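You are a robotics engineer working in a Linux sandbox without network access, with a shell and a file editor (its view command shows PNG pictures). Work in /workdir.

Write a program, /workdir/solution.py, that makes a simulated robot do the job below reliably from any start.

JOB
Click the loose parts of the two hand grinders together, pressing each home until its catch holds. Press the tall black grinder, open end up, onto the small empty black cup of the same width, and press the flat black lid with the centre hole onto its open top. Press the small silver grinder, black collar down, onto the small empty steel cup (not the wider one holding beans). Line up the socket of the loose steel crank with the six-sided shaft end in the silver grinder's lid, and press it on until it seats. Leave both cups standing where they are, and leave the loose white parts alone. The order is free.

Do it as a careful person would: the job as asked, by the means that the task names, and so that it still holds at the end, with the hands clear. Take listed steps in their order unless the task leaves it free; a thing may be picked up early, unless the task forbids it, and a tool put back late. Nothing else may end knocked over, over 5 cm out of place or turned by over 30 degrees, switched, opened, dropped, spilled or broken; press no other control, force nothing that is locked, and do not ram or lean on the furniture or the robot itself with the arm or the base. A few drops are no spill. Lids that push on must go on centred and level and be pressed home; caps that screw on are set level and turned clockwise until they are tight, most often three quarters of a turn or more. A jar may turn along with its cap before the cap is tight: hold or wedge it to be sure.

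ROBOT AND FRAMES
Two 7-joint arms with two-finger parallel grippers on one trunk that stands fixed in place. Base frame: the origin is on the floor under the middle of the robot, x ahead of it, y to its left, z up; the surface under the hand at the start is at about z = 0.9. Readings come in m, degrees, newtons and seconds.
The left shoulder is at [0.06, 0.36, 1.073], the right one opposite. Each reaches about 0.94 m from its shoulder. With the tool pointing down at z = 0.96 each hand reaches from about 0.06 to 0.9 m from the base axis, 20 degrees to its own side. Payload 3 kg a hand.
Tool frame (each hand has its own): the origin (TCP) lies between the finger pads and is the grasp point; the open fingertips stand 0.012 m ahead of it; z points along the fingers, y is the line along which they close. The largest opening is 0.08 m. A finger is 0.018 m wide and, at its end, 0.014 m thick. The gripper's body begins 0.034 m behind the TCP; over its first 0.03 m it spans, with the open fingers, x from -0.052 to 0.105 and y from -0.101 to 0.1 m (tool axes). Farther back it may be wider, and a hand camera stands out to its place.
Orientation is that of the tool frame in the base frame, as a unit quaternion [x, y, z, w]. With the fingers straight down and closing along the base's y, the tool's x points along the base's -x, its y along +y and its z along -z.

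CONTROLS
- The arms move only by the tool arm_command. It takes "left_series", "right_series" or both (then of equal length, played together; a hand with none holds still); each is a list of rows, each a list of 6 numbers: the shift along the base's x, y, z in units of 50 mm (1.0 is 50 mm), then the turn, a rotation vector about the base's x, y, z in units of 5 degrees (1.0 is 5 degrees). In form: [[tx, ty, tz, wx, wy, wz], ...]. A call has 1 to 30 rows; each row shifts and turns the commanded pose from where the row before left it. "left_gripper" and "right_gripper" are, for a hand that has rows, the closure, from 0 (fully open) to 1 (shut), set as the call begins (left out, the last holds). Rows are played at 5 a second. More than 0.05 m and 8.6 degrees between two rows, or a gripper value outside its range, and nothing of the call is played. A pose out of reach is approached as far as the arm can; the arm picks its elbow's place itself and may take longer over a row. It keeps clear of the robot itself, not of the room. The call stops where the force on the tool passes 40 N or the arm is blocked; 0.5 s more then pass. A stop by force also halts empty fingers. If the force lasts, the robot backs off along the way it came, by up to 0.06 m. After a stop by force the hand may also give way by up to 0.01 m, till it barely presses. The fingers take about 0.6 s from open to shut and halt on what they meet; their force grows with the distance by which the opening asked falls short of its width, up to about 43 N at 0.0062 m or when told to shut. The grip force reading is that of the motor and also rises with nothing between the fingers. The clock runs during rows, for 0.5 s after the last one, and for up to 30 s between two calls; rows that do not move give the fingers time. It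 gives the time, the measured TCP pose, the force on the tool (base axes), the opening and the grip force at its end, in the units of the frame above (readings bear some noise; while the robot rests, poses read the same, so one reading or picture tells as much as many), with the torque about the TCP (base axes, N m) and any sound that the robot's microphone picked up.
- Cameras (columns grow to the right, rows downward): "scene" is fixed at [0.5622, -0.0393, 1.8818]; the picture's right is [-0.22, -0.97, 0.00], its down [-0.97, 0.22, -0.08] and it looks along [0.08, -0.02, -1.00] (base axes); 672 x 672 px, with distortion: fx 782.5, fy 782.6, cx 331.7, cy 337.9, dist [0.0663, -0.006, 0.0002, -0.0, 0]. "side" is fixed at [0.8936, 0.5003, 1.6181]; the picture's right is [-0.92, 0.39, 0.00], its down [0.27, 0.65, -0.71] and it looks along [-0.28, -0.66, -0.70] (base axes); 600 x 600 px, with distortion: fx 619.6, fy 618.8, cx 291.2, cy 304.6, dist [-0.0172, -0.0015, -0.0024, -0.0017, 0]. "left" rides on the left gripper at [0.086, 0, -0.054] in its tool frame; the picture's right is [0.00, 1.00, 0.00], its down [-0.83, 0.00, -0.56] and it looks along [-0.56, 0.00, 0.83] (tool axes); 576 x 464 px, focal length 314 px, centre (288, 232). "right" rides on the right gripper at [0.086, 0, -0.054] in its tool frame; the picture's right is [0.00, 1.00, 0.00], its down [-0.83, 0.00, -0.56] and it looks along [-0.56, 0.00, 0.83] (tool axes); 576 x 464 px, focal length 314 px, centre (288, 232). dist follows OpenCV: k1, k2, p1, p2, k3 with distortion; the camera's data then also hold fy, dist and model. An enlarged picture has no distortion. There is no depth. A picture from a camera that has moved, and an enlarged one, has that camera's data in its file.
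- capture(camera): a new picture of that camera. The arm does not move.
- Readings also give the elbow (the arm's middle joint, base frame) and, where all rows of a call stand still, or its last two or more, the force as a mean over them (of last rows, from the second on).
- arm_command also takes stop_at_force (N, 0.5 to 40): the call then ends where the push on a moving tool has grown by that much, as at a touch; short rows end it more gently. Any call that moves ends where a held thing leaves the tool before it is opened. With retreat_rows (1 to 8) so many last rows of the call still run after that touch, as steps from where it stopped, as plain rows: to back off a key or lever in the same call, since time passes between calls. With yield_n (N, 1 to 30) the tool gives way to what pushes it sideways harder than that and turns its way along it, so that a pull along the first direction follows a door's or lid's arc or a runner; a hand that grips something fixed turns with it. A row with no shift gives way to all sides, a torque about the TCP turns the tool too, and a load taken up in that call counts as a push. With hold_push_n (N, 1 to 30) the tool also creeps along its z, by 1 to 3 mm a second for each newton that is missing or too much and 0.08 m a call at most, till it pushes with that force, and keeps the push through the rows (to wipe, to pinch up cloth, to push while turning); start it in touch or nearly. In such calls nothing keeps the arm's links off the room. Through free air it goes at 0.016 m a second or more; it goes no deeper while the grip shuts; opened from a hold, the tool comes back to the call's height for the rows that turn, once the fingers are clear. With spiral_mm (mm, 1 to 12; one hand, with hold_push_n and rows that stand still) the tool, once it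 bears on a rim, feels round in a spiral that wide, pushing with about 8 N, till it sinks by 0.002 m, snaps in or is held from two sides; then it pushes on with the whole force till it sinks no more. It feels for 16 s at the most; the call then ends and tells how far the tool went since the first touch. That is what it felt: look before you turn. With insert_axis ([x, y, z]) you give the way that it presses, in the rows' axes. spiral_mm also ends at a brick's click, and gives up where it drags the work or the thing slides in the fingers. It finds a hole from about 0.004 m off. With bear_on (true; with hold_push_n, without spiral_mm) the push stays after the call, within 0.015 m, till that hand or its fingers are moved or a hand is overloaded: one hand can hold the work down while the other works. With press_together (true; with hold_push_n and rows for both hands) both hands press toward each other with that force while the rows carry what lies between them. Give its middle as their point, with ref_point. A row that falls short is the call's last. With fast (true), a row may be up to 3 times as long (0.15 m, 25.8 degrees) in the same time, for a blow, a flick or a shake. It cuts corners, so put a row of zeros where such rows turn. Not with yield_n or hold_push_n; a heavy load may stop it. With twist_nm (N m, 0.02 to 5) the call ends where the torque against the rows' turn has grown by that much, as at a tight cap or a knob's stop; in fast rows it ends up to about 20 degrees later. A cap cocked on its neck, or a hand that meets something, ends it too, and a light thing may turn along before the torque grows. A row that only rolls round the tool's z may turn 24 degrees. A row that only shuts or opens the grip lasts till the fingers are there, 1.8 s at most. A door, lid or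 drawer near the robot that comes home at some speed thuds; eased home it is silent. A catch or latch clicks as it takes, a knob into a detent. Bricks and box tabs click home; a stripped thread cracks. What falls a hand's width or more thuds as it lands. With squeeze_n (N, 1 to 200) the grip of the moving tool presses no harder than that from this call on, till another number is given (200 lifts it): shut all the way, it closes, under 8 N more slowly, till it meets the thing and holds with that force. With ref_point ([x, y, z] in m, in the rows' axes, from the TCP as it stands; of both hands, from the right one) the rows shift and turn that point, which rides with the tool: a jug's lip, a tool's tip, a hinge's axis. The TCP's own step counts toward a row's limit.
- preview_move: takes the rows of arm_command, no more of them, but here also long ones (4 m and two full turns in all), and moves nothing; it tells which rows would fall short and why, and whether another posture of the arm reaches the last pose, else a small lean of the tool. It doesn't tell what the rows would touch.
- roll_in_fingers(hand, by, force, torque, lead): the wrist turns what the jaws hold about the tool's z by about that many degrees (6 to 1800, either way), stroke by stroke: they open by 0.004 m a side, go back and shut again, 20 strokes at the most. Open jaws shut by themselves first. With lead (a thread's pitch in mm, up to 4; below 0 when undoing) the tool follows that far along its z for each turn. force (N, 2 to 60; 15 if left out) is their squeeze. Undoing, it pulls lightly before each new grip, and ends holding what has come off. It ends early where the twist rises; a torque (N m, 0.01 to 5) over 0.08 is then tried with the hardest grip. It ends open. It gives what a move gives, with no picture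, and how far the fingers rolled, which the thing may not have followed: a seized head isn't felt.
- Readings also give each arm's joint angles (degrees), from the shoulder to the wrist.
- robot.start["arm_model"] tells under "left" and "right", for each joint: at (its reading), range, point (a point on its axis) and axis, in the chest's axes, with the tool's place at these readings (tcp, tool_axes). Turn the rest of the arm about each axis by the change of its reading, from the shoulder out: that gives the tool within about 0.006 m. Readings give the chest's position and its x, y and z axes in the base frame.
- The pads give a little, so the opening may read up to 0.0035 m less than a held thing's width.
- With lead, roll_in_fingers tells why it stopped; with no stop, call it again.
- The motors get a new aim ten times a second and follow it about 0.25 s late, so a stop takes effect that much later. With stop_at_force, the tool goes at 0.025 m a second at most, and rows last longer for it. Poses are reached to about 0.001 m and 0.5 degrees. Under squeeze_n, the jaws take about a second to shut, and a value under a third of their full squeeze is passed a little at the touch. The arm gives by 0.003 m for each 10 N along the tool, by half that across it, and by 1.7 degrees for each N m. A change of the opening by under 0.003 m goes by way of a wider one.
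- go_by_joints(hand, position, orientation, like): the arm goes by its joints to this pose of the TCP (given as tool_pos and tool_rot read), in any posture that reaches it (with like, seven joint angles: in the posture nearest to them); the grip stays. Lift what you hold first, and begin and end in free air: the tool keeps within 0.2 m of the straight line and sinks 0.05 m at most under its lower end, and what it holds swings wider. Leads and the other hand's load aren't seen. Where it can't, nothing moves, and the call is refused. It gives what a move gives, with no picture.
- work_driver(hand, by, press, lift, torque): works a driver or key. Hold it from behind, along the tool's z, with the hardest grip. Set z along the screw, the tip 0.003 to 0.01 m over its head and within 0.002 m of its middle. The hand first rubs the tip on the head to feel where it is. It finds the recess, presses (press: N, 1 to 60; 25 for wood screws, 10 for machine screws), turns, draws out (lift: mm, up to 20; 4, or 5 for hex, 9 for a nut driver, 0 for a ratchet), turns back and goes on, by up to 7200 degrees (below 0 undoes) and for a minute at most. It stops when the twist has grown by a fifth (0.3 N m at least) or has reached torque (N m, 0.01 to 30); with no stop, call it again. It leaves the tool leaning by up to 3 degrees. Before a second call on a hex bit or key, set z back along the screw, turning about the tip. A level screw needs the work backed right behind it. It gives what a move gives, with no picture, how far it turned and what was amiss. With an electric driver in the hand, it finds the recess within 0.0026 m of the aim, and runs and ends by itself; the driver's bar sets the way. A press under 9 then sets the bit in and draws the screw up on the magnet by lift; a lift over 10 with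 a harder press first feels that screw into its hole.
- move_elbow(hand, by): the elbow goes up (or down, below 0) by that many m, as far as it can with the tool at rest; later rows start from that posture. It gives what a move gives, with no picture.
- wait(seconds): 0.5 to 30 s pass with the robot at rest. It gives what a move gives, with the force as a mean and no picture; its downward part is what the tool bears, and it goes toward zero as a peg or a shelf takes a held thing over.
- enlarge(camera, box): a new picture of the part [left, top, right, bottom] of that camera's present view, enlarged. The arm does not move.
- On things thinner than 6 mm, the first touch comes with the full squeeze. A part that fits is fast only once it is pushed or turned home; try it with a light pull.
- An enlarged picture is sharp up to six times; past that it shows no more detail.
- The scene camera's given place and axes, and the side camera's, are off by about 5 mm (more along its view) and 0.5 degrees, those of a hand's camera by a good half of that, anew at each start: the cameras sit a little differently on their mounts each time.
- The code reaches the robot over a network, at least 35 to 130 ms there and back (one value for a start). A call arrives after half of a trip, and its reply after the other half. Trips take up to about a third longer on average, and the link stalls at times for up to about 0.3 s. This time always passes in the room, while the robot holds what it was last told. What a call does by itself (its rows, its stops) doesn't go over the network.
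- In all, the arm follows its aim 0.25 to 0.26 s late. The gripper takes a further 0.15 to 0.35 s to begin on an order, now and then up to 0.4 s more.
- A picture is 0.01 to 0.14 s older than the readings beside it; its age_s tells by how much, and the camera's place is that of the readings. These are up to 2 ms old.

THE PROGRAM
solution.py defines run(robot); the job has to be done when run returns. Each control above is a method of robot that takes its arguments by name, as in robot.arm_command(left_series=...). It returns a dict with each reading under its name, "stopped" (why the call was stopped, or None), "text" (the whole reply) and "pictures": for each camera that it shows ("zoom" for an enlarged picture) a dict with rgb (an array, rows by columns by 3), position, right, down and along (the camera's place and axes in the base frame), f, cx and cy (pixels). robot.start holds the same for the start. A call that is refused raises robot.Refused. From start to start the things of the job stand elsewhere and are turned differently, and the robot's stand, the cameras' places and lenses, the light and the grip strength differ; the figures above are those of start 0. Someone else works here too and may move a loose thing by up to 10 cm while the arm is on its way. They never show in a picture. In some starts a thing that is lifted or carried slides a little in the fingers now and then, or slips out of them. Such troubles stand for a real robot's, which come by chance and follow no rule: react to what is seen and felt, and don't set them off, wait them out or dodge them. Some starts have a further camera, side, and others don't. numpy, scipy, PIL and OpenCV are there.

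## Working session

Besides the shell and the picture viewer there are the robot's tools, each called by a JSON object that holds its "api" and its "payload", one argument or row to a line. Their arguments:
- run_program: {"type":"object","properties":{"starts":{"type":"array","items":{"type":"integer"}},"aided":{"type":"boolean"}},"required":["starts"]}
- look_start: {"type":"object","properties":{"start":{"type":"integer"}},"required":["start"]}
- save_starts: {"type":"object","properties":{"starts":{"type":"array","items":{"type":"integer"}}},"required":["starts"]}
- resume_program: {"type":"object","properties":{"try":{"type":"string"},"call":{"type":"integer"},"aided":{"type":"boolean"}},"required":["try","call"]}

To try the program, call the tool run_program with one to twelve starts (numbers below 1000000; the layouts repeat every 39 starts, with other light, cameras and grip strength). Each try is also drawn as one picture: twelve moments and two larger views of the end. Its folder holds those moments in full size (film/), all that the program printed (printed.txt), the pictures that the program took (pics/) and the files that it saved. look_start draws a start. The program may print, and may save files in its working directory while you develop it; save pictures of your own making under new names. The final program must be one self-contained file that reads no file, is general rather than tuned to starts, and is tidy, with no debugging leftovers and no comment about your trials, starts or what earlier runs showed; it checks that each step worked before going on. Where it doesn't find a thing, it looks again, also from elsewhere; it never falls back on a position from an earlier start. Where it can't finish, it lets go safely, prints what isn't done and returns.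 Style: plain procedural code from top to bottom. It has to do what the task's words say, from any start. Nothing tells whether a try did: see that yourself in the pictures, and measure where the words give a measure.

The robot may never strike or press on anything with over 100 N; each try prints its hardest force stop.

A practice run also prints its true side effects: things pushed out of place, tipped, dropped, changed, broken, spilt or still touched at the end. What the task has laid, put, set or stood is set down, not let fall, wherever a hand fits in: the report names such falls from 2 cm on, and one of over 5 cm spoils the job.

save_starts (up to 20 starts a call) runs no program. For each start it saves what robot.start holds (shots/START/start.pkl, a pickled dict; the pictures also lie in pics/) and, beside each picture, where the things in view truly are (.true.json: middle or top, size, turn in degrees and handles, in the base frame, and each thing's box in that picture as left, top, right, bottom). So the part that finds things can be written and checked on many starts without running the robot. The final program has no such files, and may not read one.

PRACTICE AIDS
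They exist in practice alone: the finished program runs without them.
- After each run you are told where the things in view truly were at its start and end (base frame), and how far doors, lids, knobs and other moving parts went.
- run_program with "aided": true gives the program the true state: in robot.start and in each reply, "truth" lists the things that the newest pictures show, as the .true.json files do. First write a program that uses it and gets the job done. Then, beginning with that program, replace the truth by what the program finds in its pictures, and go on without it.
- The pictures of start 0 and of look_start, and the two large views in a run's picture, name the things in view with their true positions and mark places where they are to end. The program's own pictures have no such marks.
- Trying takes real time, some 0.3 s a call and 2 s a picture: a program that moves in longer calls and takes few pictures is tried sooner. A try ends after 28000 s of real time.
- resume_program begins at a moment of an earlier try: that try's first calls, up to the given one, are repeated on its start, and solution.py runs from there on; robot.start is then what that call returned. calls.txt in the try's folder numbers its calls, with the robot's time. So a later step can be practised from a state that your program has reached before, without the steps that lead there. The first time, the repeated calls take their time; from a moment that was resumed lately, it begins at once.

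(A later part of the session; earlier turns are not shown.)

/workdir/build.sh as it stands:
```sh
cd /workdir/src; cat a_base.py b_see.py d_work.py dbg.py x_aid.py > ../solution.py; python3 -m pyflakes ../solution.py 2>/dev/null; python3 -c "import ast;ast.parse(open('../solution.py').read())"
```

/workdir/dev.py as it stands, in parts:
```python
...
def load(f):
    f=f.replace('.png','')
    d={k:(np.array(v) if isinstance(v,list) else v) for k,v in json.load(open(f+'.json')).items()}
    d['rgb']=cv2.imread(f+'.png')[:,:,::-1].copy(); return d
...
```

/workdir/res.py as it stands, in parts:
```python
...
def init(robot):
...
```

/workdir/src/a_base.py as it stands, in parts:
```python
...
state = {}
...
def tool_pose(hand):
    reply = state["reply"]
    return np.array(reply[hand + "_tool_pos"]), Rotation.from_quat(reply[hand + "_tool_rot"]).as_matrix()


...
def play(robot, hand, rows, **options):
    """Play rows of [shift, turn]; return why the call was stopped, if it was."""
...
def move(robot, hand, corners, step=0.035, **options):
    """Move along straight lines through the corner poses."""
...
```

```bash
cd /workdir && awk '/again black grinder 37/,/LEFT lid/' runs/010_start14/printed.txt | sed 's/ T [-0-9. ]* g / g /' | cut -c1-170; awk '/again steel cup 47/,/LEFT silver/' runs/010_start14/printed.txt | sed 's/ T [-0-9. ]* g / g /' | cut -c1-170
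```

```text
   again black grinder 37 [ 0.29 -0.31  0.  ] 0.0 0.59
194.6 l 0.5857 -0.0498 1.0765 [-36.4   0.1   0.3] F -0.4 0.4 0.4 g 0.0455 e [0.8 1.5 1.8]   
195.8 l 0.5853 -0.05 1.076 [-36.4   0.1   0.3] F -0.6 -0.5 -0.6 g 0.0455 e [0.9 2.2 2.4]   
196.9 l 0.5852 -0.0515 1.0758 [-36.4   0.1   0.3] F -0.3 -0.1 -0.5 g 0.0455 e [1.1 1.5 3. ]   
198.1 l 0.5839 -0.0526 1.0736 [-36.4   0.1   0.3] F 0.6 0.4 0.2 g 0.0455 e [-0.   0.4  1.5]   
199.3 l 0.5846 -0.0518 1.0751 [-36.4   0.1   0.3] F -0.3 0.2 -0.1 g 0.0455 e [0.1 0.4 2.4]   
200.4 l 0.5854 -0.0513 1.0759 [-36.4   0.1   0.3] F 0.2 -0.4 -0.7 g 0.0455 e [0.7 0.7 3.4]   
202.1 l 0.585 -0.0523 1.0723 [-36.4   0.1   0.3] F 0.0 -0.8 -0.5 g 0.0455 e [0. 0. 0.] {'stop_at_force': 4} stopped in row 6 (left hand): the force on the tool changed by
FEEL lid [0. 0. 0.] [ 0.1 -0.9  5.6]
203.3 l 0.5854 -0.0503 1.0752 [-35.7   0.1   0.3] F 0.1 0.4 0.3 g 0.0455 e [-0.2  1.   0.5]   
204.5 l 0.587 -0.0512 1.0739 [-35.9   0.1   0.3] F 0.3 0.2 -0.6 g 0.0455 e [ 1.3  0.7 -0.4]   
205.6 l 0.5847 -0.0511 1.0745 [-35.9   0.1   0.3] F 0.2 0.4 1.1 g 0.0455 e [-0.1  0.9 -0.3]   
206.8 l 0.5849 -0.0511 1.075 [-35.9   0.1   0.3] F 0.1 0.4 -0.9 g 0.0455 e [-0.4  1.1  0.1]   
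207.9 l 0.5858 -0.0511 1.0744 [-35.7   0.    0.3] F 0.3 -0.4 -0.6 g 0.0455 e [ 0.1  1.2 -0.3]   
209.1 l 0.5855 -0.0519 1.0748 [-35.9   0.    0.3] F 1.2 -0.2 0.4 g 0.0455 e [-0.1  0.6 -0.1]   
210.9 l 0.5863 -0.0517 1.0722 [-35.7   0.1   0.3] F 0.0 -0.6 0.8 g 0.0455 e [0. 0. 0.] {'stop_at_force': 4} stopped in row 6 (left hand): the force on the tool changed by
FEEL lid [0.7 0.  0. ] [ 1.4 -0.3  5.5]
212.1 l 0.5841 -0.0509 1.0749 [-36.3  -0.3   0. ] F 0.5 0.1 0.1 g 0.0455 e [-1.1 -0.2  0.2]   
213.3 l 0.5856 -0.0504 1.0748 [-36.3  -0.3   0. ] F 0.8 0.3 -0.9 g 0.0455 e [-0.3  0.1  0.3]   
214.4 l 0.5847 -0.0504 1.0749 [-36.3  -0.3   0. ] F 0.6 -0.7 -0.5 g 0.0455 e [-1.   0.2  0.5]   
215.6 l 0.5854 -0.0507 1.0752 [-36.3  -0.3   0. ] F -0.6 0.1 -0.6 g 0.0455 e [-0.6  0.   0.9]   
217.5 l 0.5854 -0.0515 1.0722 [-36.4  -0.3  -0.3] F -0.4 0.4 0.5 g 0.0455 e [0. 0. 0.] {'stop_at_force': 4} stopped in row 7 (left hand): the force on the tool changed by
FEEL lid [0.4 0.6 0. ] [ 0.6 -0.4  5.5]
218.7 l 0.5848 -0.0494 1.0745 [-35.9  -0.1   0.4] F 0.0 -0.6 0.0 g 0.0455 e [ 0.3  1.3 -0.2]   
219.8 l 0.5841 -0.0502 1.0754 [-35.9  -0.1   0.4] F -0.3 0.7 -0.8 g 0.0455 e [-0.3  1.3  0.6]   
221.0 l 0.5852 -0.0514 1.0744 [-35.9  -0.1   0.4] F 0.2 0.0 -1.0 g 0.0455 e [0.5 0.4 0.1]   
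222.2 l 0.5839 -0.0512 1.0749 [-35.9  -0.1   0.4] F -1.4 -0.3 -0.9 g 0.0455 e [-0.5  0.2  0.4]   
223.3 l 0.5853 -0.0505 1.0747 [-35.9  -0.1   0.4] F 0.1 -0.4 0.9 g 0.0455 e [0.5 0.6 0.4]   
224.5 l 0.5844 -0.05 1.0747 [-35.9  -0.1   0.4] F 0.6 0.2 0.0 g 0.0455 e [-0.   1.2  0.4]   
227.1 l 0.5845 -0.0509 1.0683 [-35.9  -0.1   0.4] F -0.5 0.1 1.2 g 0.0455 e [0. 0. 0.] {'stop_at_force': 4} stopped in row 10 (left hand): the force on the tool changed b
FEEL lid [-0.3  0.6  0. ] [-0.5  0.4  1.6]
228.7 l 0.5849 -0.0507 1.0683 [-35.9  -0.1   0.4] F 0.5 0.7 1.4 g 0.0455 e [0. 0. 0.] {'stop_at_force': 8} stopped in row 5 (left hand): the force on the tool changed by 
PRESS 8 [ 584.9  -50.7 1068.3] 0
LEFT lid 1.6 False
   again steel cup 47 [-0.41 -0.4   0.  ] 0.0 0.49
288.1 r 0.9153 -0.1734 1.0319 [ 11.9  -0.  -34.9] F -0.3 -0.7 -1.3 g 0.0467 e [ 0.4 -0.3 -2.4]   
289.3 r 0.9144 -0.1732 1.0348 [ 11.9  -0.  -34.9] F 0.7 -0.4 -1.5 g 0.0467 e [-0.5 -0.3 -0.9]   
290.5 r 0.9146 -0.1735 1.0336 [ 11.9  -0.  -34.9] F 0.2 0.8 -1.1 g 0.0467 e [-0.7 -0.7 -1.8]   
291.6 r 0.9147 -0.1733 1.0347 [ 11.9  -0.  -34.9] F 0.8 -0.9 -1.3 g 0.0467 e [-0.9 -0.8 -1.1]   
292.8 r 0.915 -0.1723 1.0347 [ 11.9  -0.  -34.9] F 1.0 -0.3 -1.9 g 0.0467 e [-0.9  0.1 -0.8]   
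294.0 r 0.9165 -0.1726 1.0342 [ 11.9  -0.  -34.9] F -0.3 -0.5 -1.3 g 0.0467 e [ 0.5  0.2 -1. ]   
295.5 r 0.9157 -0.1719 1.0327 [ 11.8  -0.3 -35.1] F -0.3 -0.5 0.1 g 0.0467 e [0. 0. 0.] {'stop_at_force': 4} stopped in row 5 (right hand): the force on the tool changed 
FEEL silver grinder [0. 0. 0.] [ 0.9  0.9 15.7]
296.7 r 0.9154 -0.1733 1.0341 [ 12.4   0.3 -35.2] F 1.0 -1.4 -2.3 g 0.0467 e [-0.2 -0.2 -0.2]   
297.8 r 0.9158 -0.1736 1.0335 [ 12.4   0.3 -35.2] F 0.4 -0.5 -0.9 g 0.0467 e [ 0.1 -0.3 -0.9]   
299.0 r 0.9155 -0.1734 1.0346 [ 12.4   0.3 -35.2] F 0.5 0.1 -1.4 g 0.0467 e [-0.1 -0.2 -0.2]   
300.6 r 0.916 -0.1735 1.0328 [ 12.4   0.3 -35.2] F 0.6 -0.5 -0.2 g 0.0467 e [0. 0. 0.] {'stop_at_force': 4} stopped in row 5 (right hand): the force on the tool changed b
FEEL silver grinder [0.7 0.  0. ] [ 1.1  0.  15.8]
301.8 r 0.9163 -0.1729 1.0338 [ 12.1  -0.2 -35. ] F -0.9 0.8 -1.8 g 0.0467 e [ 1.  -0.4 -0.5]   
302.9 r 0.9155 -0.1718 1.0351 [ 12.   -0.2 -35. ] F 0.4 0.9 -0.1 g 0.0467 e [0.8 0.3 0.6]   
304.1 r 0.9149 -0.1733 1.0346 [ 12.   -0.2 -35. ] F 0.1 -0.2 -1.7 g 0.0467 e [ 0.3 -0.9  0.6]   
305.2 r 0.9142 -0.1707 1.0337 [ 12.1  -0.2 -35. ] F -0.1 0.6 -1.2 g 0.0467 e [-0.6  1.  -0.1]   
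306.4 r 0.9149 -0.1723 1.034 [ 12.   -0.2 -35. ] F 0.0 0.3 -2.5 g 0.0467 e [-0.5  0.4 -0.2]   
307.6 r 0.9144 -0.1721 1.0337 [ 12.1  -0.2 -35. ] F -0.2 0.1 -1.6 g 0.0467 e [-1.3  0.5 -0.6]   
309.2 r 0.915 -0.1718 1.0326 [ 12.1  -0.2 -35. ] F 0.2 -0.8 0.0 g 0.0467 e [0. 0. 0.] {'stop_at_force': 4} stopped in row 5 (right hand): the force on the tool changed by
FEEL silver grinder [0.4 0.6 0. ] [ 0.1  1.  15.6]
310.3 r 0.9152 -0.1741 1.034 [ 11.7   0.2 -35. ] F 1.0 -0.2 -2.3 g 0.0467 e [ 0.6 -1.6 -0.3]   
311.5 r 0.9142 -0.1731 1.0338 [ 11.7   0.2 -35. ] F 0.0 0.9 -1.2 g 0.0467 e [-0.1 -1.4 -0.6]   
312.7 r 0.9141 -0.1721 1.0339 [ 11.7   0.2 -35. ] F -0.8 0.6 -1.4 g 0.0467 e [-0.5 -0.7 -0.8]   
313.9 r 0.9151 -0.1722 1.0335 [ 11.7   0.2 -35. ] F 0.0 0.0 -1.4 g 0.0467 e [ 0.2 -0.4 -1.4]   
315.0 r 0.9149 -0.1735 1.0344 [ 11.7   0.2 -35. ] F -0.1 0.8 -1.2 g 0.0467 e [ 0.2 -1.4 -1. ]   
316.2 r 0.9145 -0.1726 1.0346 [ 11.7   0.2 -35. ] F 0.9 0.1 -1.4 g 0.0467 e [-0.  -1.  -0.7]   
317.8 r 0.9153 -0.1725 1.0327 [ 11.8   0.3 -35. ] F 0.2 0.3 0.1 g 0.0467 e [0. 0. 0.] {'stop_at_force': 4} stopped in row 5 (right hand): the force on the tool changed by
FEEL silver grinder [-0.3  0.6  0. ] [ 0.3  1.  15.7]
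319.0 r 0.9142 -0.174 1.0344 [ 11.7   0.2 -35. ] F -0.2 -0.4 -0.9 g 0.0467 e [-0.  -0.9  0.1]   
320.2 r 0.9146 -0.1729 1.0341 [ 11.7   0.2 -35. ] F 0.0 0.1 -1.0 g 0.0467 e [ 0.3 -0.2 -0.1]   
321.3 r 0.9136 -0.174 1.0343 [ 11.7   0.2 -35. ] F 0.4 -0.2 -1.5 g 0.0467 e [-0.6 -1.1  0. ]   
322.5 r 0.9139 -0.1726 1.0348 [ 11.7   0.2 -35. ] F -0.4 -0.4 -1.7 g 0.0467 e [-0.7 -0.1  0.5]   
323.7 r 0.9152 -0.1735 1.0342 [ 11.7   0.2 -35. ] F 0.6 -0.3 -1.5 g 0.0467 e [ 0.4 -0.6  0.3]   
324.9 r 0.9137 -0.1736 1.0336 [ 11.7   0.2 -35. ] F 0.6 -0.7 -1.6 g 0.0467 e [-0.6 -0.8 -0.4]   
326.4 r 0.9137 -0.1729 1.0327 [ 11.7   0.2 -34.9] F 0.3 0.5 0.4 g 0.0467 e [0. 0. 0.] {'stop_at_force': 4} stopped in row 5 (right hand): the force on the tool changed by
FEEL silver grinder [-0.7  0.   0. ] [-1.5  0.4 15.7]
327.5 r 0.9152 -0.1743 1.0331 [ 12.2  -0.3 -34.8] F -1.1 0.4 -1.7 g 0.0467 e [ 0.6 -0.6 -1.2]   
328.7 r 0.9146 -0.1735 1.0345 [ 12.2  -0.3 -34.8] F -0.8 0.8 -0.8 g 0.0467 e [ 0.3 -0.4 -0.5]   
329.9 r 0.9151 -0.1736 1.0338 [ 12.2  -0.3 -34.8] F 0.6 0.4 -0.7 g 0.0467 e [ 0.7 -0.7 -1. ]   
331.0 r 0.9154 -0.1737 1.035 [ 12.2  -0.3 -34.8] F -0.1 0.2 -1.9 g 0.0467 e [ 1.2 -1.1 -0.1]   
332.2 r 0.9145 -0.173 1.0339 [ 12.2  -0.3 -34.8] F 0.6 -0.1 -1.8 g 0.0467 e [ 0.7 -0.7 -0.7]   
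333.4 r 0.9148 -0.173 1.0347 [ 12.2  -0.3 -34.8] F 0.0 -0.5 -2.1 g 0.0467 e [ 0.8 -0.5 -0.2]   
337.7 r 0.9145 -0.1725 1.0169 [ 12.2  -0.3 -34.8] F 0.7 -1.1 0.7 g 0.0467 e [0. 0. 0.] {'stop_at_force': 4} stopped in row 19 (right hand): the force on the tool changed 
FEEL silver grinder [-0.4 -0.6  0. ] [-0.6  0.1 -0.1]
339.7 r 0.9143 -0.1728 1.0168 [ 12.2  -0.1 -35.1] F 0.3 0.5 1.0 g 0.0467 e [0. 0. 0.] {'stop_at_force': 12} stopped in row 7 (right hand): the force on the tool changed b
PRESS 12 [ 914.3 -172.8 1016.8] 1
LEFT silver grinder -0.2 True
```

```bash
cd /workdir && cat > src/x_t3.py <<'EOF'
def run(robot):
    init(robot)
    hand='left' if state['held']['left'] else 'right'
    def go(tag,rows,**o):
        p0,A0=tool_pose(hand)
        rows=np.array(rows,float)
        play(robot,hand,np.c_[rows[:,:3]/1000,rows[:,3:] if rows.shape[1]>3 else np.zeros((len(rows),3))],**o)
        p,A=tool_pose(hand)
        print('X',tag,'err',((p-p0)*1000-rows[:,:3].sum(0)).round(1),'cum',((p-state['aim'][hand][0])*1000).round(1),Rotation.from_matrix(A@A0.T).as_rotvec(degrees=True).round(2))
    Z=[0,0,0]
    go('up',[[0,0,10]]*3+[Z])
    for i in range(3): go('zero',[Z])
    for s in (0.1,0.3,0.6,1.2):
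        for i in range(5): go(f'x{s}',[[s,0,0],Z])
        for i in range(5): go(f'-y{s}',[[0,-s,0],Z])
    for s in (0.3,0.6,1.2,2.5):
        for i in range(5): go(f'-z{s}',[[0,0,-s],Z])
    for i in range(6): go('updown',[[0,0,3],[0,0,-3],Z])
    go('up',[[0,0,10]]*3+[Z])
    for i in range(6): go('slow10x.3',[[0,0,-0.3]]*10)
    for i in range(6): go('stop 3x1',[[0,0,-1]]*3,stop_at_force=4)
    print(' '*3000)
EOF
python3 res.py 010_start14 37 src/x_t3.py
```

```text
resume 010_start14 call ['118', '192.5', 's', 'arm_command']
```

{"api": "resume_program", "payload": {
  "try": "010_start14",
  "call": 118,
  "aided": true
}}

```text
start 14: the program ran to its end; ended at 285 s after 85 calls; force stops 0; side effects: tall grinder lid is still touched; picture: runs/012_start14/film.png
truly, at the start (base frame, m): tall grinder catch cup middle [0.585, -0.051, 0.926], turned -86.0 degrees; tall coffee grinder middle [0.71, -0.04, 0.973], turned 90.0 degrees; small grinder catch cup middle [0.915, -0.173, 0.926], turned 168.0 degrees; small grinder hex drive middle [0.69, -0.3, 0.998], turned 90.0 degrees; small grinder lid middle [0.69, -0.3, 1.0], turned 90.0 degrees; small coffee grinder middle [0.69, -0.3, 0.961], turned 90.0 degrees; small grinder crank handle middle [0.56, -0.181, 0.902], turned 90.0 degrees; small grinder crank knob middle [0.56, -0.13, 0.923], turned to -0.0 degrees (shut 0.0, open 360.0); tall grinder shaft middle [0.71, -0.04, 0.957], turned to -0.0 degrees (shut 0.0, open 360.0); plunger middle [0.599, 0.405, 1.023], turned 110.0 degrees; tall grinder lid middle [0.67, 0.23, 0.906], turned 90.0 degrees; glass succulent planter middle [0.59, -0.61, 0.942], turned 90.0 degrees; coffee press middle [0.59, 0.43, 0.986], turned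 110.0 degrees
truly, at the end (base frame, m): tall grinder catch cup middle [0.585, -0.051, 0.926], turned -86.0 degrees; tall coffee grinder middle [0.585, -0.051, 1.002], turned 102.0 degrees; small grinder catch cup middle [0.915, -0.173, 0.926], turned 168.0 degrees; small grinder hex drive middle [0.69, -0.3, 0.998], turned 90.0 degrees; tall grinder lid middle [0.597, -0.062, 1.092], turned 66.0 degrees; tall grinder shaft middle [0.585, -0.051, 0.987], turned to 0.0 degrees (shut 0.0, open 360.0); small grinder crank knob middle [0.56, -0.13, 0.923], turned to -0.0 degrees (shut 0.0, open 360.0); small grinder crank handle middle [0.56, -0.181, 0.902], turned 90.0 degrees; small grinder lid middle [0.69, -0.3, 1.0], turned 90.0 degrees; small coffee grinder middle [0.69, -0.3, 0.961], turned 90.0 degrees; small grinder ring burr middle [0.843, -0.146, 0.907], turned -12.0 degrees; small grinder cone burr middle [0.843, -0.146, 0.908], turned 110.0 degrees; small grinder click washer middle [0.825, -0.192, 0.902], turned 105.0 degrees; small grinder adjustment nut middle [0.855, -0.212, 0.903], turned 130.0 degrees; steel dosing cup middle [0.95, 0.12, 0.93], turned 90.0 degrees
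truly, parts that move: small grinder crank knob turns from 0 (shut) to 360 (open) degrees: -0 at the start, -0 to -0 on the way, -0 at the end; tall grinder shaft turns from 0 (shut) to 360 (open) degrees: -0 at the start, -0 to -0 on the way, 0 at the end
```

```bash
cd /workdir && grep '^X' runs/012_start14/printed.txt | sed 's/  */ /g; s/\[ /[/g'
```

```text
X up err [-0.1 1.3 0.1] cum [-0.1 1.3 0.1] [0. 0. 0.]
X zero err [0. 0. 0.] cum [-0.1 1.3 0.1] [0. 0. 0.]
X zero err [0. 0. 0.] cum [-0.1 1.3 0.1] [0. 0. 0.]
X zero err [0. 0. 0.] cum [-0.1 1.3 0.1] [0. 0. 0.]
X x0.1 err [-0.1 0. 0. ] cum [-0.2 1.3 0.1] [0. 0. 0.]
X x0.1 err [-0.1 -0.1 1.2] cum [-0.3 1.2 1.3] [0. 0. 0.]
X x0.1 err [-0.1 0. -0.1] cum [-0.4 1.2 1.2] [0. 0. 0.]
X x0.1 err [-0. -0.9 -0.1] cum [-0.4 0.3 1.1] [0. 0. 0.]
X x0.1 err [1.4 0.1 0. ] cum [1. 0.4 1.1] [0. 0. 0.]
X -y0.1 err [-0.1 0. 0. ] cum [0.9 0.4 1.1] [0. 0. 0.]
X -y0.1 err [-1.2 -0.1 0. ] cum [-0.3 0.3 1.1] [0. 0. 0.]
X -y0.1 err [0.1 0.2 -0.1] cum [-0.2 0.5 1. ] [0. 0. 0.]
X -y0.1 err [0. 0.1 0. ] cum [-0.2 0.6 1. ] [0. 0. 0.]
X -y0.1 err [0.6 -0.1 0.2] cum [0.4 0.5 1.2] [0. 0. 0.]
X x0.3 err [-0.5 -0.9 0. ] cum [-0.1 -0.4 1.2] [0. 0. 0.]
X x0.3 err [-0.2 0. 0. ] cum [-0.3 -0.4 1.2] [0. 0. 0.]
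X x0.3 err [-0.3 0. 0. ] cum [-0.6 -0.4 1.2] [0. 0. 0.]
X x0.3 err [0.6 -0.1 0. ] cum [0. -0.5 1.2] [0. 0. 0.]
X x0.3 err [-0.3 -0.1 0.1] cum [-0.3 -0.6 1.3] [0. 0. 0.]
X -y0.3 err [0. 0.4 -0.1] cum [-0.3 -0.2 1.2] [0. 0. 0.]
X -y0.3 err [0. 0.2 0.1] cum [-0.3 0. 1.3] [0. 0. 0.]
X -y0.3 err [0. 0.3 0. ] cum [-0.3 0.3 1.3] [0. 0. 0.]
X -y0.3 err [0. -0.8 -0.7] cum [-0.3 -0.5 0.6] [0. 0. 0.]
X -y0.3 err [0. 0.4 0.1] cum [-0.3 -0.1 0.7] [0. 0. 0.]
X x0.6 err [0.4 1.2 0.9] cum [0.1 1.1 1.6] [0. 0. 0.]
X x0.6 err [-0.5 -1.5 -0.3] cum [-0.4 -0.4 1.3] [0. 0. 0.]
X x0.6 err [-0.6 0.1 0.2] cum [-1. -0.3 1.5] [0. 0. 0.]
X x0.6 err [0.3 0.1 -0.1] cum [-0.7 -0.2 1.4] [0. 0. 0.]
X x0.6 err [-0.7 0. 0. ] cum [-1.4 -0.2 1.4] [0. 0. 0.]
X -y0.6 err [1.3 0.9 -0.1] cum [-0.1 0.7 1.3] [0. 0. 0.]
X -y0.6 err [-0.1 -0.7 -0.2] cum [-0.2 0. 1.1] [0. 0. 0.]
X -y0.6 err [0. 0.7 0.1] cum [-0.2 0.7 1.2] [0. 0. 0.]
X -y0.6 err [0. -0.4 0. ] cum [-0.2 0.3 1.2] [0. 0. 0.]
X -y0.6 err [0.1 0.6 0.1] cum [-0.1 0.9 1.3] [0. 0. 0.]
X x1.2 err [-0.2 0.2 -0.2] cum [-0.3 1.1 1.1] [0. 0. 0.]
X x1.2 err [-0.3 0. -0.1] cum [-0.6 1.1 1. ] [0. 0. 0.]
X x1.2 err [-0.1 0.1 0.1] cum [-0.7 1.2 1.1] [0. 0. 0.]
X x1.2 err [-0.2 -0.2 0. ] cum [-0.9 1. 1.1] [0. 0. 0.]
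X x1.2 err [0.4 0. -1.3] cum [-0.5 1. -0.2] [0. 0. 0.]
X -y1.2 err [1. -0.7 0.1] cum [0.5 0.3 -0.1] [0. 0. 0.]
X -y1.2 err [-0.1 -0.2 -0.1] cum [0.4 0.1 -0.2] [0. 0. 0.]
X -y1.2 err [-0.2 0.1 0.8] cum [0.2 0.2 0.6] [0. 0. 0.]
X -y1.2 err [0.2 0.3 0.1] cum [0.4 0.5 0.7] [0. 0. 0.]
X -y1.2 err [-0.8 -0.3 0.2] cum [-0.4 0.2 0.9] [0. 0. 0.]
X -z0.3 err [0.1 0.1 0.3] cum [-0.3 0.3 1.2] [0. 0. 0.]
X -z0.3 err [0. 0. 0.3] cum [-0.3 0.3 1.5] [0. 0. 0.]
X -z0.3 err [0.2 0.1 -0.9] cum [-0.1 0.4 0.6] [0. 0. 0.]
X -z0.3 err [-0.1 -0.1 0.6] cum [-0.2 0.3 1.2] [0. 0. 0.]
X -z0.3 err [0. -0.1 -1. ] cum [-0.2 0.2 0.2] [0. 0. 0.]
X -z0.6 err [0. 0. 0.8] cum [-0.2 0.2 1. ] [0. 0. 0.]
X -z0.6 err [0. 0. 0.5] cum [-0.2 0.2 1.5] [0. 0. 0.]
X -z0.6 err [0.2 -1. -0.3] cum [0. -0.8 1.2] [0. 0. 0.]
X -z0.6 err [0.1 0.1 -0.5] cum [0.1 -0.7 0.7] [0. 0. 0.]
X -z0.6 err [0. 0. 0.7] cum [0.1 -0.7 1.4] [0. 0. 0.]
X -z1.2 err [-0.1 0.9 0.1] cum [0. 0.2 1.5] [0. 0. 0.]
X -z1.2 err [0. 0.1 -1.1] cum [0. 0.3 0.4] [0. 0. 0.]
X -z1.2 err [-0.1 0. 0.5] cum [-0.1 0.3 0.9] [0. 0. 0.]
X -z1.2 err [0.2 0.1 -0.1] cum [0.1 0.4 0.8] [0. 0. 0.]
X -z1.2 err [0. -0.3 0.1] cum [0.1 0.1 0.9] [0. 0. 0.]
X -z2.5 err [-0.2 0.1 -0.6] cum [-0.1 0.2 0.3] [0. 0. 0.]
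X -z2.5 err [0. 0.2 0.5] cum [-0.1 0.4 0.8] [0. 0. 0.]
X -z2.5 err [0.1 -0.2 0.3] cum [0. 0.2 1.1] [0. 0. 0.]
X -z2.5 err [-0.1 0.2 0.1] cum [-0.1 0.4 1.2] [0. 0. 0.]
X -z2.5 err [0. -0.3 -0.5] cum [-0.1 0.1 0.7] [0. 0. 0.]
X updown err [0.8 0.2 0.7] cum [0.7 0.3 1.4] [0. 0. 0.]
X updown err [-0.9 0. 0.6] cum [-0.2 0.3 2. ] [0. 0. 0.]
X updown err [0. 1.4 -1.4] cum [-0.2 1.7 0.6] [0. 0. 0.]
X updown err [0. -1.4 0. ] cum [-0.2 0.3 0.6] [0. 0. 0.]
X updown err [-1. 0.8 0.3] cum [-1.2 1.1 0.9] [0. 0. 0.]
X updown err [1.3 -0.2 0.6] cum [0.1 0.9 1.5] [0. 0. 0.]
X up err [0.8 -2.2 -1.2] cum [0.9 -1.3 0.3] [0. 0. 0.]
X slow10x.3 err [-0.6 1.2 0.8] cum [0.3 -0.1 1.1] [0. 0. 0.]
X slow10x.3 err [-1.3 0.3 -0.7] cum [-1. 0.2 0.4] [0. 0. 0.]
X slow10x.3 err [0. 0.1 1.2] cum [-1. 0.3 1.6] [0. 0. 0.]
X slow10x.3 err [0.2 0.1 -0.3] cum [-0.8 0.4 1.3] [0. 0. 0.]
X slow10x.3 err [0.3 -1.4 -0.4] cum [-0.5 -1. 0.9] [0. 0. 0.]
X slow10x.3 err [0.3 -0.2 0.6] cum [-0.2 -1.2 1.5] [0. 0. 0.]
X stop 3x1 err [-0.1 0.1 0.1] cum [-0.3 -1.1 1.6] [0. 0. 0.]
X stop 3x1 err [-0.2 1.3 -0.3] cum [-0.5 0.2 1.3] [0. 0. 0.]
X stop 3x1 err [0.3 -0.3 1. ] cum [-0.2 -0.1 2.3] [0. 0. 0.]
X stop 3x1 err [-0.1 0.2 -1.4] cum [-0.3 0.1 0.9] [0. 0. 0.]
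X stop 3x1 err [1. 0.2 -0.1] cum [0.7 0.3 0.8] [0. 0. 0.]
X stop 3x1 err [-0.5 0. -0.3] cum [0.2 0.3 0.5] [0. 0. 0.]
```

```bash
cd /workdir && cat > src/x_t3.py <<'EOF'
def run(robot):
    init(robot)
    hand='left' if state['held']['left'] else 'right'
    log=[]
    def go(tag,rows,**o):
        p0,A0=tool_pose(hand)
        rows=np.array(rows,float)
        play(robot,hand,np.c_[rows[:,:3]/1000,rows[:,3:] if rows.shape[1]>3 else np.zeros((len(rows),3))],**o)
        p,A=tool_pose(hand)
        log.append((tag,rows,p0,p,state['aim'][hand][0].copy(),A0,A,state['reply']['text']))
    Z=[0,0,0]
    go('up',[[0,0,10]]*3+[Z])
    for s in (2,4,8):
        for i in range(20):
            go(f'd{s}',[[0,0,-s]]); go(f'u{s}',[[0,0,s]])
    for i in range(20):
        go('d4x1',[[0,0,-1]]*4); go('u4x1',[[0,0,1]]*4)
    for i in range(20):
        go('ds4',[[0,0,-4]],stop_at_force=4); go('us4',[[0,0,4]],stop_at_force=4)
    for i in range(40):
        go('tiny',[[0,0,0.01*(-1)**i]])
    pickle.dump(log,open('log.pkl','wb'))
    print(' '*3000)
EOF
python3 res.py 010_start14 37 src/x_t3.py
```

```text
resume 010_start14 call ['118', '192.5', 's', 'arm_command']
```

{"api": "resume_program", "payload": {
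  "try": "010_start14",
  "call": 118,
  "aided": true
}}

```text
start 14: the program ran to its end; ended at 403 s after 243 calls; force stops 0; side effects: tall grinder lid is still touched; picture: runs/013_start14/film.png
truly, at the start (base frame, m): tall grinder catch cup middle [0.585, -0.051, 0.926], turned -86.0 degrees; tall coffee grinder middle [0.71, -0.04, 0.973], turned 90.0 degrees; small grinder catch cup middle [0.915, -0.173, 0.926], turned 168.0 degrees; small grinder hex drive middle [0.69, -0.3, 0.998], turned 90.0 degrees; small grinder lid middle [0.69, -0.3, 1.0], turned 90.0 degrees; small coffee grinder middle [0.69, -0.3, 0.961], turned 90.0 degrees; small grinder crank handle middle [0.56, -0.181, 0.902], turned 90.0 degrees; small grinder crank knob middle [0.56, -0.13, 0.923], turned to -0.0 degrees (shut 0.0, open 360.0); tall grinder shaft middle [0.71, -0.04, 0.957], turned to -0.0 degrees (shut 0.0, open 360.0); plunger middle [0.599, 0.405, 1.023], turned 110.0 degrees; tall grinder lid middle [0.67, 0.23, 0.906], turned 90.0 degrees; glass succulent planter middle [0.59, -0.61, 0.942], turned 90.0 degrees; coffee press middle [0.59, 0.43, 0.986], turned 110.0 degrees
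truly, at the end (base frame, m): tall grinder catch cup middle [0.585, -0.051, 0.926], turned -86.0 degrees; tall coffee grinder middle [0.585, -0.051, 1.002], turned 102.0 degrees; small grinder catch cup middle [0.915, -0.173, 0.926], turned 168.0 degrees; small grinder hex drive middle [0.69, -0.3, 0.998], turned 90.0 degrees; tall grinder lid middle [0.586, -0.051, 1.121], turned 66.0 degrees; tall grinder shaft middle [0.585, -0.051, 0.987], turned to 0.0 degrees (shut 0.0, open 360.0); small grinder crank knob middle [0.56, -0.13, 0.923], turned to -0.0 degrees (shut 0.0, open 360.0); small grinder crank handle middle [0.56, -0.181, 0.902], turned 90.0 degrees; small grinder lid middle [0.69, -0.3, 1.0], turned 90.0 degrees; small coffee grinder middle [0.69, -0.3, 0.961], turned 90.0 degrees; small grinder ring burr middle [0.843, -0.146, 0.907], turned -12.0 degrees; small grinder cone burr middle [0.843, -0.146, 0.908], turned 110.0 degrees; small grinder click washer middle [0.825, -0.192, 0.902], turned 105.0 degrees; small grinder adjustment nut middle [0.855, -0.212, 0.903], turned 130.0 degrees
truly, parts that move: small grinder crank knob turns from 0 (shut) to 360 (open) degrees: -0 at the start, -0 to -0 on the way, -0 at the end; tall grinder shaft turns from 0 (shut) to 360 (open) degrees: -0 at the start, -0 to -0 on the way, 0 at the end
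```

```bash
cd /workdir && cat > t7.py <<'EOF'
import pickle,numpy as np,sys
np.set_printoptions(precision=1,suppress=True,linewidth=250)
L=pickle.load(open('runs/013_start14/log.pkl','rb'))
import itertools
for k,g in itertools.groupby(L[1:],key=lambda l:l[0][1:]):
    g=list(g); c=np.array([(l[3]-l[4])*1000 for l in g])
    print(k,'mean',c.mean(0).round(2).tolist(),'sd',c.std(0).round(2).tolist())
    for a in range(3): print('  ',' '.join(f'{v:.1f}' for v in c[:,a]))
EOF
python3 t7.py
```

```text
2 mean [-0.26, 0.34, 0.97] sd [0.49, 0.57, 0.49]
   -0.3 -0.2 -1.3 -1.0 -0.1 -0.2 -0.5 0.9 0.4 0.6 0.3 0.5 0.7 0.4 -0.6 -0.5 -0.6 -0.6 0.5 -0.6 -0.4 -0.7 -0.4 -0.5 -0.3 -0.6 -0.5 -0.4 -0.4 -0.5 -0.7 -0.5 -0.5 -0.6 -0.4 -0.4 -0.6 -0.5 0.4 0.3
   1.3 1.3 0.3 0.3 0.7 0.6 -0.2 -0.3 1.2 0.1 0.1 0.1 0.1 0.0 0.1 0.3 0.0 -0.6 -0.2 0.7 0.8 -0.2 -0.3 0.9 0.5 -0.5 -0.5 -0.3 0.9 0.6 0.6 0.6 0.6 0.5 0.7 1.9 0.7 0.8 -0.3 -0.4
   0.2 1.4 1.0 0.9 0.9 1.3 0.7 1.4 0.8 1.3 1.0 1.0 0.9 1.4 1.1 0.9 0.4 0.1 1.5 1.1 -0.1 0.4 1.0 1.2 1.1 1.4 1.3 1.6 1.3 1.1 1.1 1.5 2.2 1.2 0.8 0.9 1.1 -0.2 0.1 0.3
4 mean [-0.15, 0.21, 1.09] sd [0.47, 0.53, 0.51]
   0.4 0.5 -0.4 -0.5 -0.9 0.5 -0.2 0.0 -0.2 -0.3 0.3 0.6 0.0 0.3 0.0 0.4 -0.1 -0.2 -0.1 -0.2 -0.3 -0.2 -0.3 1.0 0.9 -0.3 0.3 -0.7 -0.8 -0.9 -0.8 -0.9 -0.3 -0.3 -0.4 -0.3 -0.5 -0.3 -0.5 -0.3
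   -0.3 -0.3 0.7 0.9 0.6 0.7 0.0 0.3 -0.8 -1.0 -0.9 -0.5 -0.6 -0.2 -0.3 0.7 0.9 0.6 0.8 0.5 0.6 0.7 0.2 0.3 -0.7 0.8 0.3 0.2 1.3 0.3 0.3 0.3 0.4 0.3 0.1 0.1 0.3 0.5 0.2 0.3
   0.6 0.5 0.1 1.1 0.6 1.4 1.2 1.1 1.4 0.9 1.3 0.6 1.4 1.3 1.1 0.9 1.6 0.7 0.0 0.5 1.2 0.9 0.6 0.8 1.3 0.9 0.9 1.6 1.1 1.5 0.4 0.9 0.9 1.6 1.2 1.5 2.1 1.3 2.3 2.4
8 mean [0.08, 0.33, 1.19] sd [0.85, 0.53, 0.54]
   -0.5 0.8 0.4 0.5 0.2 0.4 1.8 1.6 1.3 1.5 1.4 1.6 1.5 1.5 -0.3 -0.4 -0.4 -0.4 -0.6 -0.5 -0.4 -1.1 -1.0 -0.9 -0.2 -1.1 -0.1 -0.1 -0.1 0.1 -0.1 0.1 -0.1 0.0 0.0 -0.9 -0.9 -0.8 -0.8 0.2
   0.4 0.1 0.5 -0.3 0.2 0.4 1.0 1.3 1.2 1.1 1.0 1.2 0.0 -0.1 0.3 -0.6 -0.3 0.1 -0.1 0.9 0.9 0.0 0.1 0.9 0.4 0.7 0.7 -0.4 -0.2 -0.2 0.1 -0.2 -0.7 -0.3 0.7 0.3 0.5 0.4 0.4 1.0
   2.5 1.7 2.4 1.4 1.5 1.1 1.2 1.1 1.1 1.6 0.8 0.8 1.6 1.8 1.5 1.1 0.4 0.5 1.7 -0.1 1.3 1.5 1.7 1.1 0.7 0.4 0.7 1.0 0.7 1.0 1.2 0.9 0.5 1.0 2.0 1.2 1.6 0.5 1.7 1.0
4x1 mean [-0.05, -0.05, 0.79] sd [0.55, 0.49, 0.43]
   0.0 -0.2 0.1 -0.9 0.2 -1.1 -0.9 0.5 -0.4 0.0 0.1 -0.1 0.1 -0.4 0.3 0.5 -0.7 -0.5 -0.6 -0.8 0.2 -0.5 -0.1 -0.8 0.3 0.3 -0.7 0.3 0.9 0.5 1.2 0.1 0.2 0.3 -0.6 -0.4 -0.4 0.6 1.0 0.4
   0.9 0.9 -0.5 -0.8 0.1 0.0 -0.6 -0.1 0.0 0.8 -0.3 -0.2 -0.3 -0.4 0.6 0.3 0.5 0.0 -0.4 -0.7 0.4 0.4 -0.6 -0.1 -0.1 0.2 0.4 -1.1 0.0 1.1 0.0 0.1 0.2 -0.7 -0.2 -0.3 -0.2 -0.2 -0.3 -0.6
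   1.1 0.4 0.9 1.6 1.3 0.8 0.8 0.9 1.5 0.9 0.9 0.8 1.5 1.3 0.7 0.9 0.9 0.2 0.7 0.3 0.6 1.2 0.3 0.5 0.8 0.1 -0.2 0.7 1.5 0.9 -0.1 1.0 1.1 0.6 1.3 0.8 0.4 0.6 0.7 0.3
s4 mean [-0.26, -0.16, 1.22] sd [0.42, 0.64, 0.75]
   -0.6 -0.4 0.2 0.0 -0.2 0.1 -0.1 -0.1 0.0 -0.1 0.8 -0.3 -0.2 -1.3 -0.6 -0.9 -0.7 -0.4 0.1 -0.2 -0.4 -0.3 -0.2 -1.5 -0.5 -0.2 -0.4 -0.3 0.1 -0.1 0.0 0.1 -0.1 -0.1 -0.1 0.0 -0.1 0.0 -1.3 0.1
   -0.6 0.5 0.6 0.3 -0.6 -0.8 -0.1 0.5 -0.5 -0.6 0.7 0.6 0.4 -0.4 -0.5 -0.6 0.6 -0.9 0.9 0.4 0.4 0.6 0.3 -0.8 -0.7 -0.8 -0.8 -0.8 -0.4 -0.6 -0.6 -0.9 -0.8 -1.5 -0.2 -0.2 1.2 0.9 -0.2 -0.3
   1.0 0.9 1.2 1.2 1.1 1.4 1.8 2.7 2.9 2.2 1.4 0.5 -0.3 0.2 1.0 0.5 0.2 1.2 0.9 2.2 0.9 1.9 1.8 2.2 2.8 1.4 2.4 1.3 0.9 0.6 0.6 0.7 0.0 0.5 1.5 0.7 1.1 1.5 1.0 0.8
iny mean [-0.02, -0.3, 0.6] sd [0.04, 0.0, 0.01]
   0.0 0.0 0.0 -0.1 0.0 0.0 0.0 0.0 0.0 0.0 -0.1 0.0 0.0 0.0 0.0 0.0 0.0 -0.1 0.0 0.0 0.0 0.0 0.0 0.0 -0.1 0.0 0.0 0.0 0.0 0.0 -0.1 -0.1 0.0 0.0 0.0 0.0 0.0 0.0 -0.1 0.0
   -0.3 -0.3 -0.3 -0.3 -0.3 -0.3 -0.3 -0.3 -0.3 -0.3 -0.3 -0.3 -0.3 -0.3 -0.3 -0.3 -0.3 -0.3 -0.3 -0.3 -0.3 -0.3 -0.3 -0.3 -0.3 -0.3 -0.3 -0.3 -0.3 -0.3 -0.3 -0.3 -0.3 -0.3 -0.3 -0.3 -0.3 -0.3 -0.3 -0.3
   0.6 0.6 0.6 0.6 0.6 0.6 0.6 0.6 0.6 0.6 0.6 0.6 0.6 0.6 0.6 0.6 0.6 0.6 0.6 0.6 0.6 0.6 0.6 0.6 0.6 0.6 0.6 0.6 0.6 0.6 0.6 0.6 0.6 0.6 0.6 0.6 0.6 0.6 0.6 0.6
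```

```bash
cd /workdir && cat > src/x_t3.py <<'EOF'
def run(robot):
    init(robot)
    hand='left' if state['held']['left'] else 'right'
    def go(tag,rows,**o):
        p0,A0=tool_pose(hand); t=state['reply']['time_s']
        rows=np.array(rows,float)
        try: play(robot,hand,np.c_[rows[:,:3]/1000,rows[:,3:] if rows.shape[1]>3 else np.zeros((len(rows),3))],**o)
        except robot.Refused as e: print('X refused',tag,e); return
        p,A=tool_pose(hand)
        txt=[l for l in state['reply']['text'].split('\n') if not l.startswith(('time_s','left_','right_','chest')) and 'joints allow' not in l]
        print('X',tag,'went',((p-p0)*1000).round(1),Rotation.from_matrix(A@A0.T).as_rotvec(degrees=True).round(2),round(state['reply']['time_s']-t,1),state['reply'][hand+'_contact_force'],str(txt)[:200])
    Z=[0,0,0]
    p,A=tool_pose(hand)
    for i in range(8):
        state['aim'][hand]=tool_pose(hand)
        move(robot,hand,[(p+[-0.03,0,0.02],A)])
        go('push1',[Z],hold_push_n=2,insert_axis=[0,0,-1])
        if i<2: go('zero',[Z])
    state['aim'][hand]=tool_pose(hand)
    move(robot,hand,[(p+[-0.03,0,0.02],A)])
    for s in (0.02,0.04,0.06,0.08):
        for i in range(3): go(f'30x{s}',[[0,0,-s]]*30)
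    print(' '*3000)
EOF
python3 res.py 010_start14 47 src/x_t3.py
```

```text
resume 010_start14 call ['180', '286.0', 's', 'arm_command']
```

```bash
cd /workdir && sed -i 's/\[-0.03,0,0.02\]/[-0.06,0,0.02]/' src/x_t3.py && python3 res.py 010_start14 47 src/x_t3.py
```

```text
resume 010_start14 call ['180', '286.0', 's', 'arm_command']
```

{"api": "resume_program", "payload": {
  "try": "010_start14",
  "call": 180,
  "aided": true
}}

```text
start 14: the program ran to its end; ended at 382 s after 33 calls; force stops 0; side effects: grinder is still touched; picture: runs/014_start14/film.png
truly, at the start (base frame, m): tall grinder catch cup middle [0.585, -0.051, 0.926], turned -86.0 degrees; tall coffee grinder middle [0.71, -0.04, 0.973], turned 90.0 degrees; small grinder catch cup middle [0.915, -0.173, 0.926], turned 168.0 degrees; small grinder hex drive middle [0.69, -0.3, 0.998], turned 90.0 degrees; small grinder lid middle [0.69, -0.3, 1.0], turned 90.0 degrees; small coffee grinder middle [0.69, -0.3, 0.961], turned 90.0 degrees; small grinder crank handle middle [0.56, -0.181, 0.902], turned 90.0 degrees; small grinder crank knob middle [0.56, -0.13, 0.923], turned to -0.0 degrees (shut 0.0, open 360.0); tall grinder shaft middle [0.71, -0.04, 0.957], turned to -0.0 degrees (shut 0.0, open 360.0); plunger middle [0.599, 0.405, 1.023], turned 110.0 degrees; tall grinder lid middle [0.67, 0.23, 0.906], turned 90.0 degrees; glass succulent planter middle [0.59, -0.61, 0.942], turned 90.0 degrees; coffee press middle [0.59, 0.43, 0.986], turned 110.0 degrees
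truly, at the end (base frame, m): tall grinder catch cup middle [0.585, -0.051, 0.926], turned -86.0 degrees; tall coffee grinder middle [0.585, -0.051, 1.002], turned 102.0 degrees; small grinder catch cup middle [0.915, -0.173, 0.926], turned 168.0 degrees; small grinder lid middle [0.854, -0.173, 1.075], turned 102.0 degrees; small coffee grinder middle [0.854, -0.173, 1.035], turned 102.0 degrees; small grinder ring burr middle [0.843, -0.146, 0.907], turned -12.0 degrees; small grinder cone burr middle [0.843, -0.146, 0.908], turned 110.0 degrees; small grinder click washer middle [0.825, -0.192, 0.902], turned 105.0 degrees; small grinder adjustment nut middle [0.855, -0.212, 0.903], turned 130.0 degrees; tall grinder lid middle [0.585, -0.051, 1.054], turned 66.0 degrees; plunger middle [0.599, 0.405, 1.023], turned 110.0 degrees; small grinder crank knob middle [0.56, -0.13, 0.923], turned to -0.0 degrees (shut 0.0, open 360.0); small grinder crank handle middle [0.56, -0.181, 0.902], turned 90.0 degrees; steel dosing cup middle [0.95, 0.12, 0.93], turned 90.0 degrees; coffee press middle [0.59, 0.43, 0.986], turned 110.0 degrees
truly, parts that move: small grinder crank knob turns from 0 (shut) to 360 (open) degrees: -0 at the start, -0 to -0 on the way, -0 at the end; tall grinder shaft turns from 0 (shut) to 360 (open) degrees: -0 at the start, -0 to -0 on the way, 0 at the end
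```

```bash
cd /workdir && grep '^X' runs/014_start14/printed.txt | sed 's/  */ /g; s/\[ /[/g'
```

```text
X push1 went [0.5 0.1 -1.7] [-0.14 -0.02 0.07] 0.8 [0.5, -0.4, -1.3] []
X zero went [0. 0.1 0.7] [0.03 0. -0.11] 0.7 [0.2, -0.7, -2.0] []
X push1 went [0.1 0. -0.2] [0. 0. 0.] 0.8 [0.0, -0.7, -1.3] []
X zero went [0. 0. -0.2] [0. 0. 0.] 0.7 [0.2, 1.3, -0.8] []
X push1 went [0.1 -0.1 -0.9] [0. 0. 0.] 0.8 [-0.1, 0.0, -1.5] []
X push1 went [0.2 0. -0.3] [0. 0. 0.] 0.8 [0.7, 0.0, -1.0] []
X push1 went [-0.5 0.2 -0.9] [0. 0. 0.] 0.8 [-0.4, 0.3, -2.0] []
X push1 went [0. 0.1 -1.6] [0. 0. 0.] 0.8 [0.5, -0.7, -1.1] []
X push1 went [0.3 -0.1 -0.5] [0. 0. 0.] 0.8 [-0.4, -0.1, -0.8] []
X push1 went [0. 0. 0.1] [0. 0. 0.] 0.7 [0.1, -0.4, -1.4] []
X 30x0.02 went [0. 0. 0.1] [0. 0. 0.] 6.6 [-1.2, 0.2, -2.1] []
X 30x0.02 went [0. 0. 0.] [0. 0. 0.] 6.5 [-0.3, 0.3, -2.6] []
X 30x0.02 went [0. 0. 0.] [0. 0. 0.] 6.6 [-0.1, -0.6, -1.3] []
X 30x0.04 went [0. 0. 0.] [0. 0. 0.] 6.6 [1.1, 0.4, -1.4] []
X 30x0.04 went [0. 0. 0.] [0. 0. 0.] 6.5 [-0.1, 0.6, -1.1] []
X 30x0.04 went [0. 0. 0.] [0. 0. 0.] 6.6 [-0.2, 0.1, -1.6] []
X 30x0.06 went [0.1 -0.2 -3. ] [0. 0. 0.] 6.6 [0.8, 0.1, -0.9] []
X 30x0.06 went [-0.2 0.5 -3.5] [0. 0. 0.] 6.6 [0.4, -1.1, -0.7] []
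X 30x0.06 went [0. 0.4 -3.2] [0. 0. 0.] 6.5 [0.0, 0.0, -0.9] []
X 30x0.08 went [0.6 -0.2 -3.2] [0. 0. 0.] 6.6 [0.1, 0.3, -1.2] []
X 30x0.08 went [-1.1 -0.6 -2.4] [0. 0. 0.] 6.6 [0.1, -0.4, -0.9] []
X 30x0.08 went [1. -0.6 -3.8] [0. 0. 0.] 6.5 [-0.1, 0.6, -0.7] []
```

```bash
cd /workdir && cat > src/x_t3.py <<'EOF'
def run(robot):
    init(robot)
    hand='left' if state['held']['left'] else 'right'
    def go(tag,rows,**o):
        p0,A0=tool_pose(hand); t=state['reply']['time_s']
        rows=np.array(rows,float)
        try: play(robot,hand,np.c_[rows[:,:3]/1000,rows[:,3:] if rows.shape[1]>3 else np.zeros((len(rows),3))],**o)
        except robot.Refused as e: print('X refused',tag,e); return
        p,A=tool_pose(hand)
        txt=[l for l in state['reply']['text'].split('\n') if not l.startswith(('time_s','left_','right_','chest')) and 'joints allow' not in l]
        print('X',tag,'went',((p-p0)*1000).round(1),Rotation.from_matrix(A@A0.T).as_rotvec(degrees=True).round(2),round(state['reply']['time_s']-t,1),state['reply'][hand+'_contact_force'],str(txt)[:200])
    Z=[0,0,0]
    p,A=tool_pose(hand)
    for n,f in ((4,3),(8,3),(8,5)):
      for i in range(7):
        state['aim'][hand]=tool_pose(hand)
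        move(robot,hand,[(p+[-0.06,0,0.02],A)])
        go(f'push{n} {f}',[Z]*n,hold_push_n=f,insert_axis=[0,0,-1])
    print(' '*3000)
EOF
python3 res.py 010_start14 47 src/x_t3.py
```

```text
resume 010_start14 call ['180', '286.0', 's', 'arm_command']
```

{"api": "resume_program", "payload": {
  "try": "010_start14",
  "call": 180,
  "aided": true
}}

```text
start 14: the program ran to its end; ended at 347 s after 44 calls; force stops 0; side effects: grinder is still touched; picture: runs/015_start14/film.png
truly, at the start (base frame, m): tall grinder catch cup middle [0.585, -0.051, 0.926], turned -86.0 degrees; tall coffee grinder middle [0.71, -0.04, 0.973], turned 90.0 degrees; small grinder catch cup middle [0.915, -0.173, 0.926], turned 168.0 degrees; small grinder hex drive middle [0.69, -0.3, 0.998], turned 90.0 degrees; small grinder lid middle [0.69, -0.3, 1.0], turned 90.0 degrees; small coffee grinder middle [0.69, -0.3, 0.961], turned 90.0 degrees; small grinder crank handle middle [0.56, -0.181, 0.902], turned 90.0 degrees; small grinder crank knob middle [0.56, -0.13, 0.923], turned to -0.0 degrees (shut 0.0, open 360.0); tall grinder shaft middle [0.71, -0.04, 0.957], turned to -0.0 degrees (shut 0.0, open 360.0); plunger middle [0.599, 0.405, 1.023], turned 110.0 degrees; tall grinder lid middle [0.67, 0.23, 0.906], turned 90.0 degrees; glass succulent planter middle [0.59, -0.61, 0.942], turned 90.0 degrees; coffee press middle [0.59, 0.43, 0.986], turned 110.0 degrees
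truly, at the end (base frame, m): tall grinder catch cup middle [0.585, -0.051, 0.926], turned -86.0 degrees; tall coffee grinder middle [0.585, -0.051, 1.002], turned 102.0 degrees; small grinder catch cup middle [0.915, -0.173, 0.926], turned 168.0 degrees; small grinder lid middle [0.853, -0.173, 1.077], turned 102.0 degrees; small coffee grinder middle [0.853, -0.173, 1.038], turned 102.0 degrees; small grinder ring burr middle [0.843, -0.146, 0.907], turned -12.0 degrees; small grinder cone burr middle [0.843, -0.146, 0.908], turned 110.0 degrees; small grinder click washer middle [0.825, -0.192, 0.902], turned 105.0 degrees; small grinder adjustment nut middle [0.855, -0.212, 0.903], turned 130.0 degrees; tall grinder lid middle [0.585, -0.051, 1.054], turned 66.0 degrees; plunger middle [0.599, 0.405, 1.023], turned 110.0 degrees; small grinder crank knob middle [0.56, -0.13, 0.923], turned to -0.0 degrees (shut 0.0, open 360.0); small grinder crank handle middle [0.56, -0.181, 0.902], turned 90.0 degrees; steel dosing cup middle [0.95, 0.12, 0.93], turned 90.0 degrees; coffee press middle [0.59, 0.43, 0.986], turned 110.0 degrees
truly, parts that move: small grinder crank knob turns from 0 (shut) to 360 (open) degrees: -0 at the start, -0 to -0 on the way, -0 at the end; tall grinder shaft turns from 0 (shut) to 360 (open) degrees: -0 at the start, -0 to -0 on the way, -0 at the end
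```

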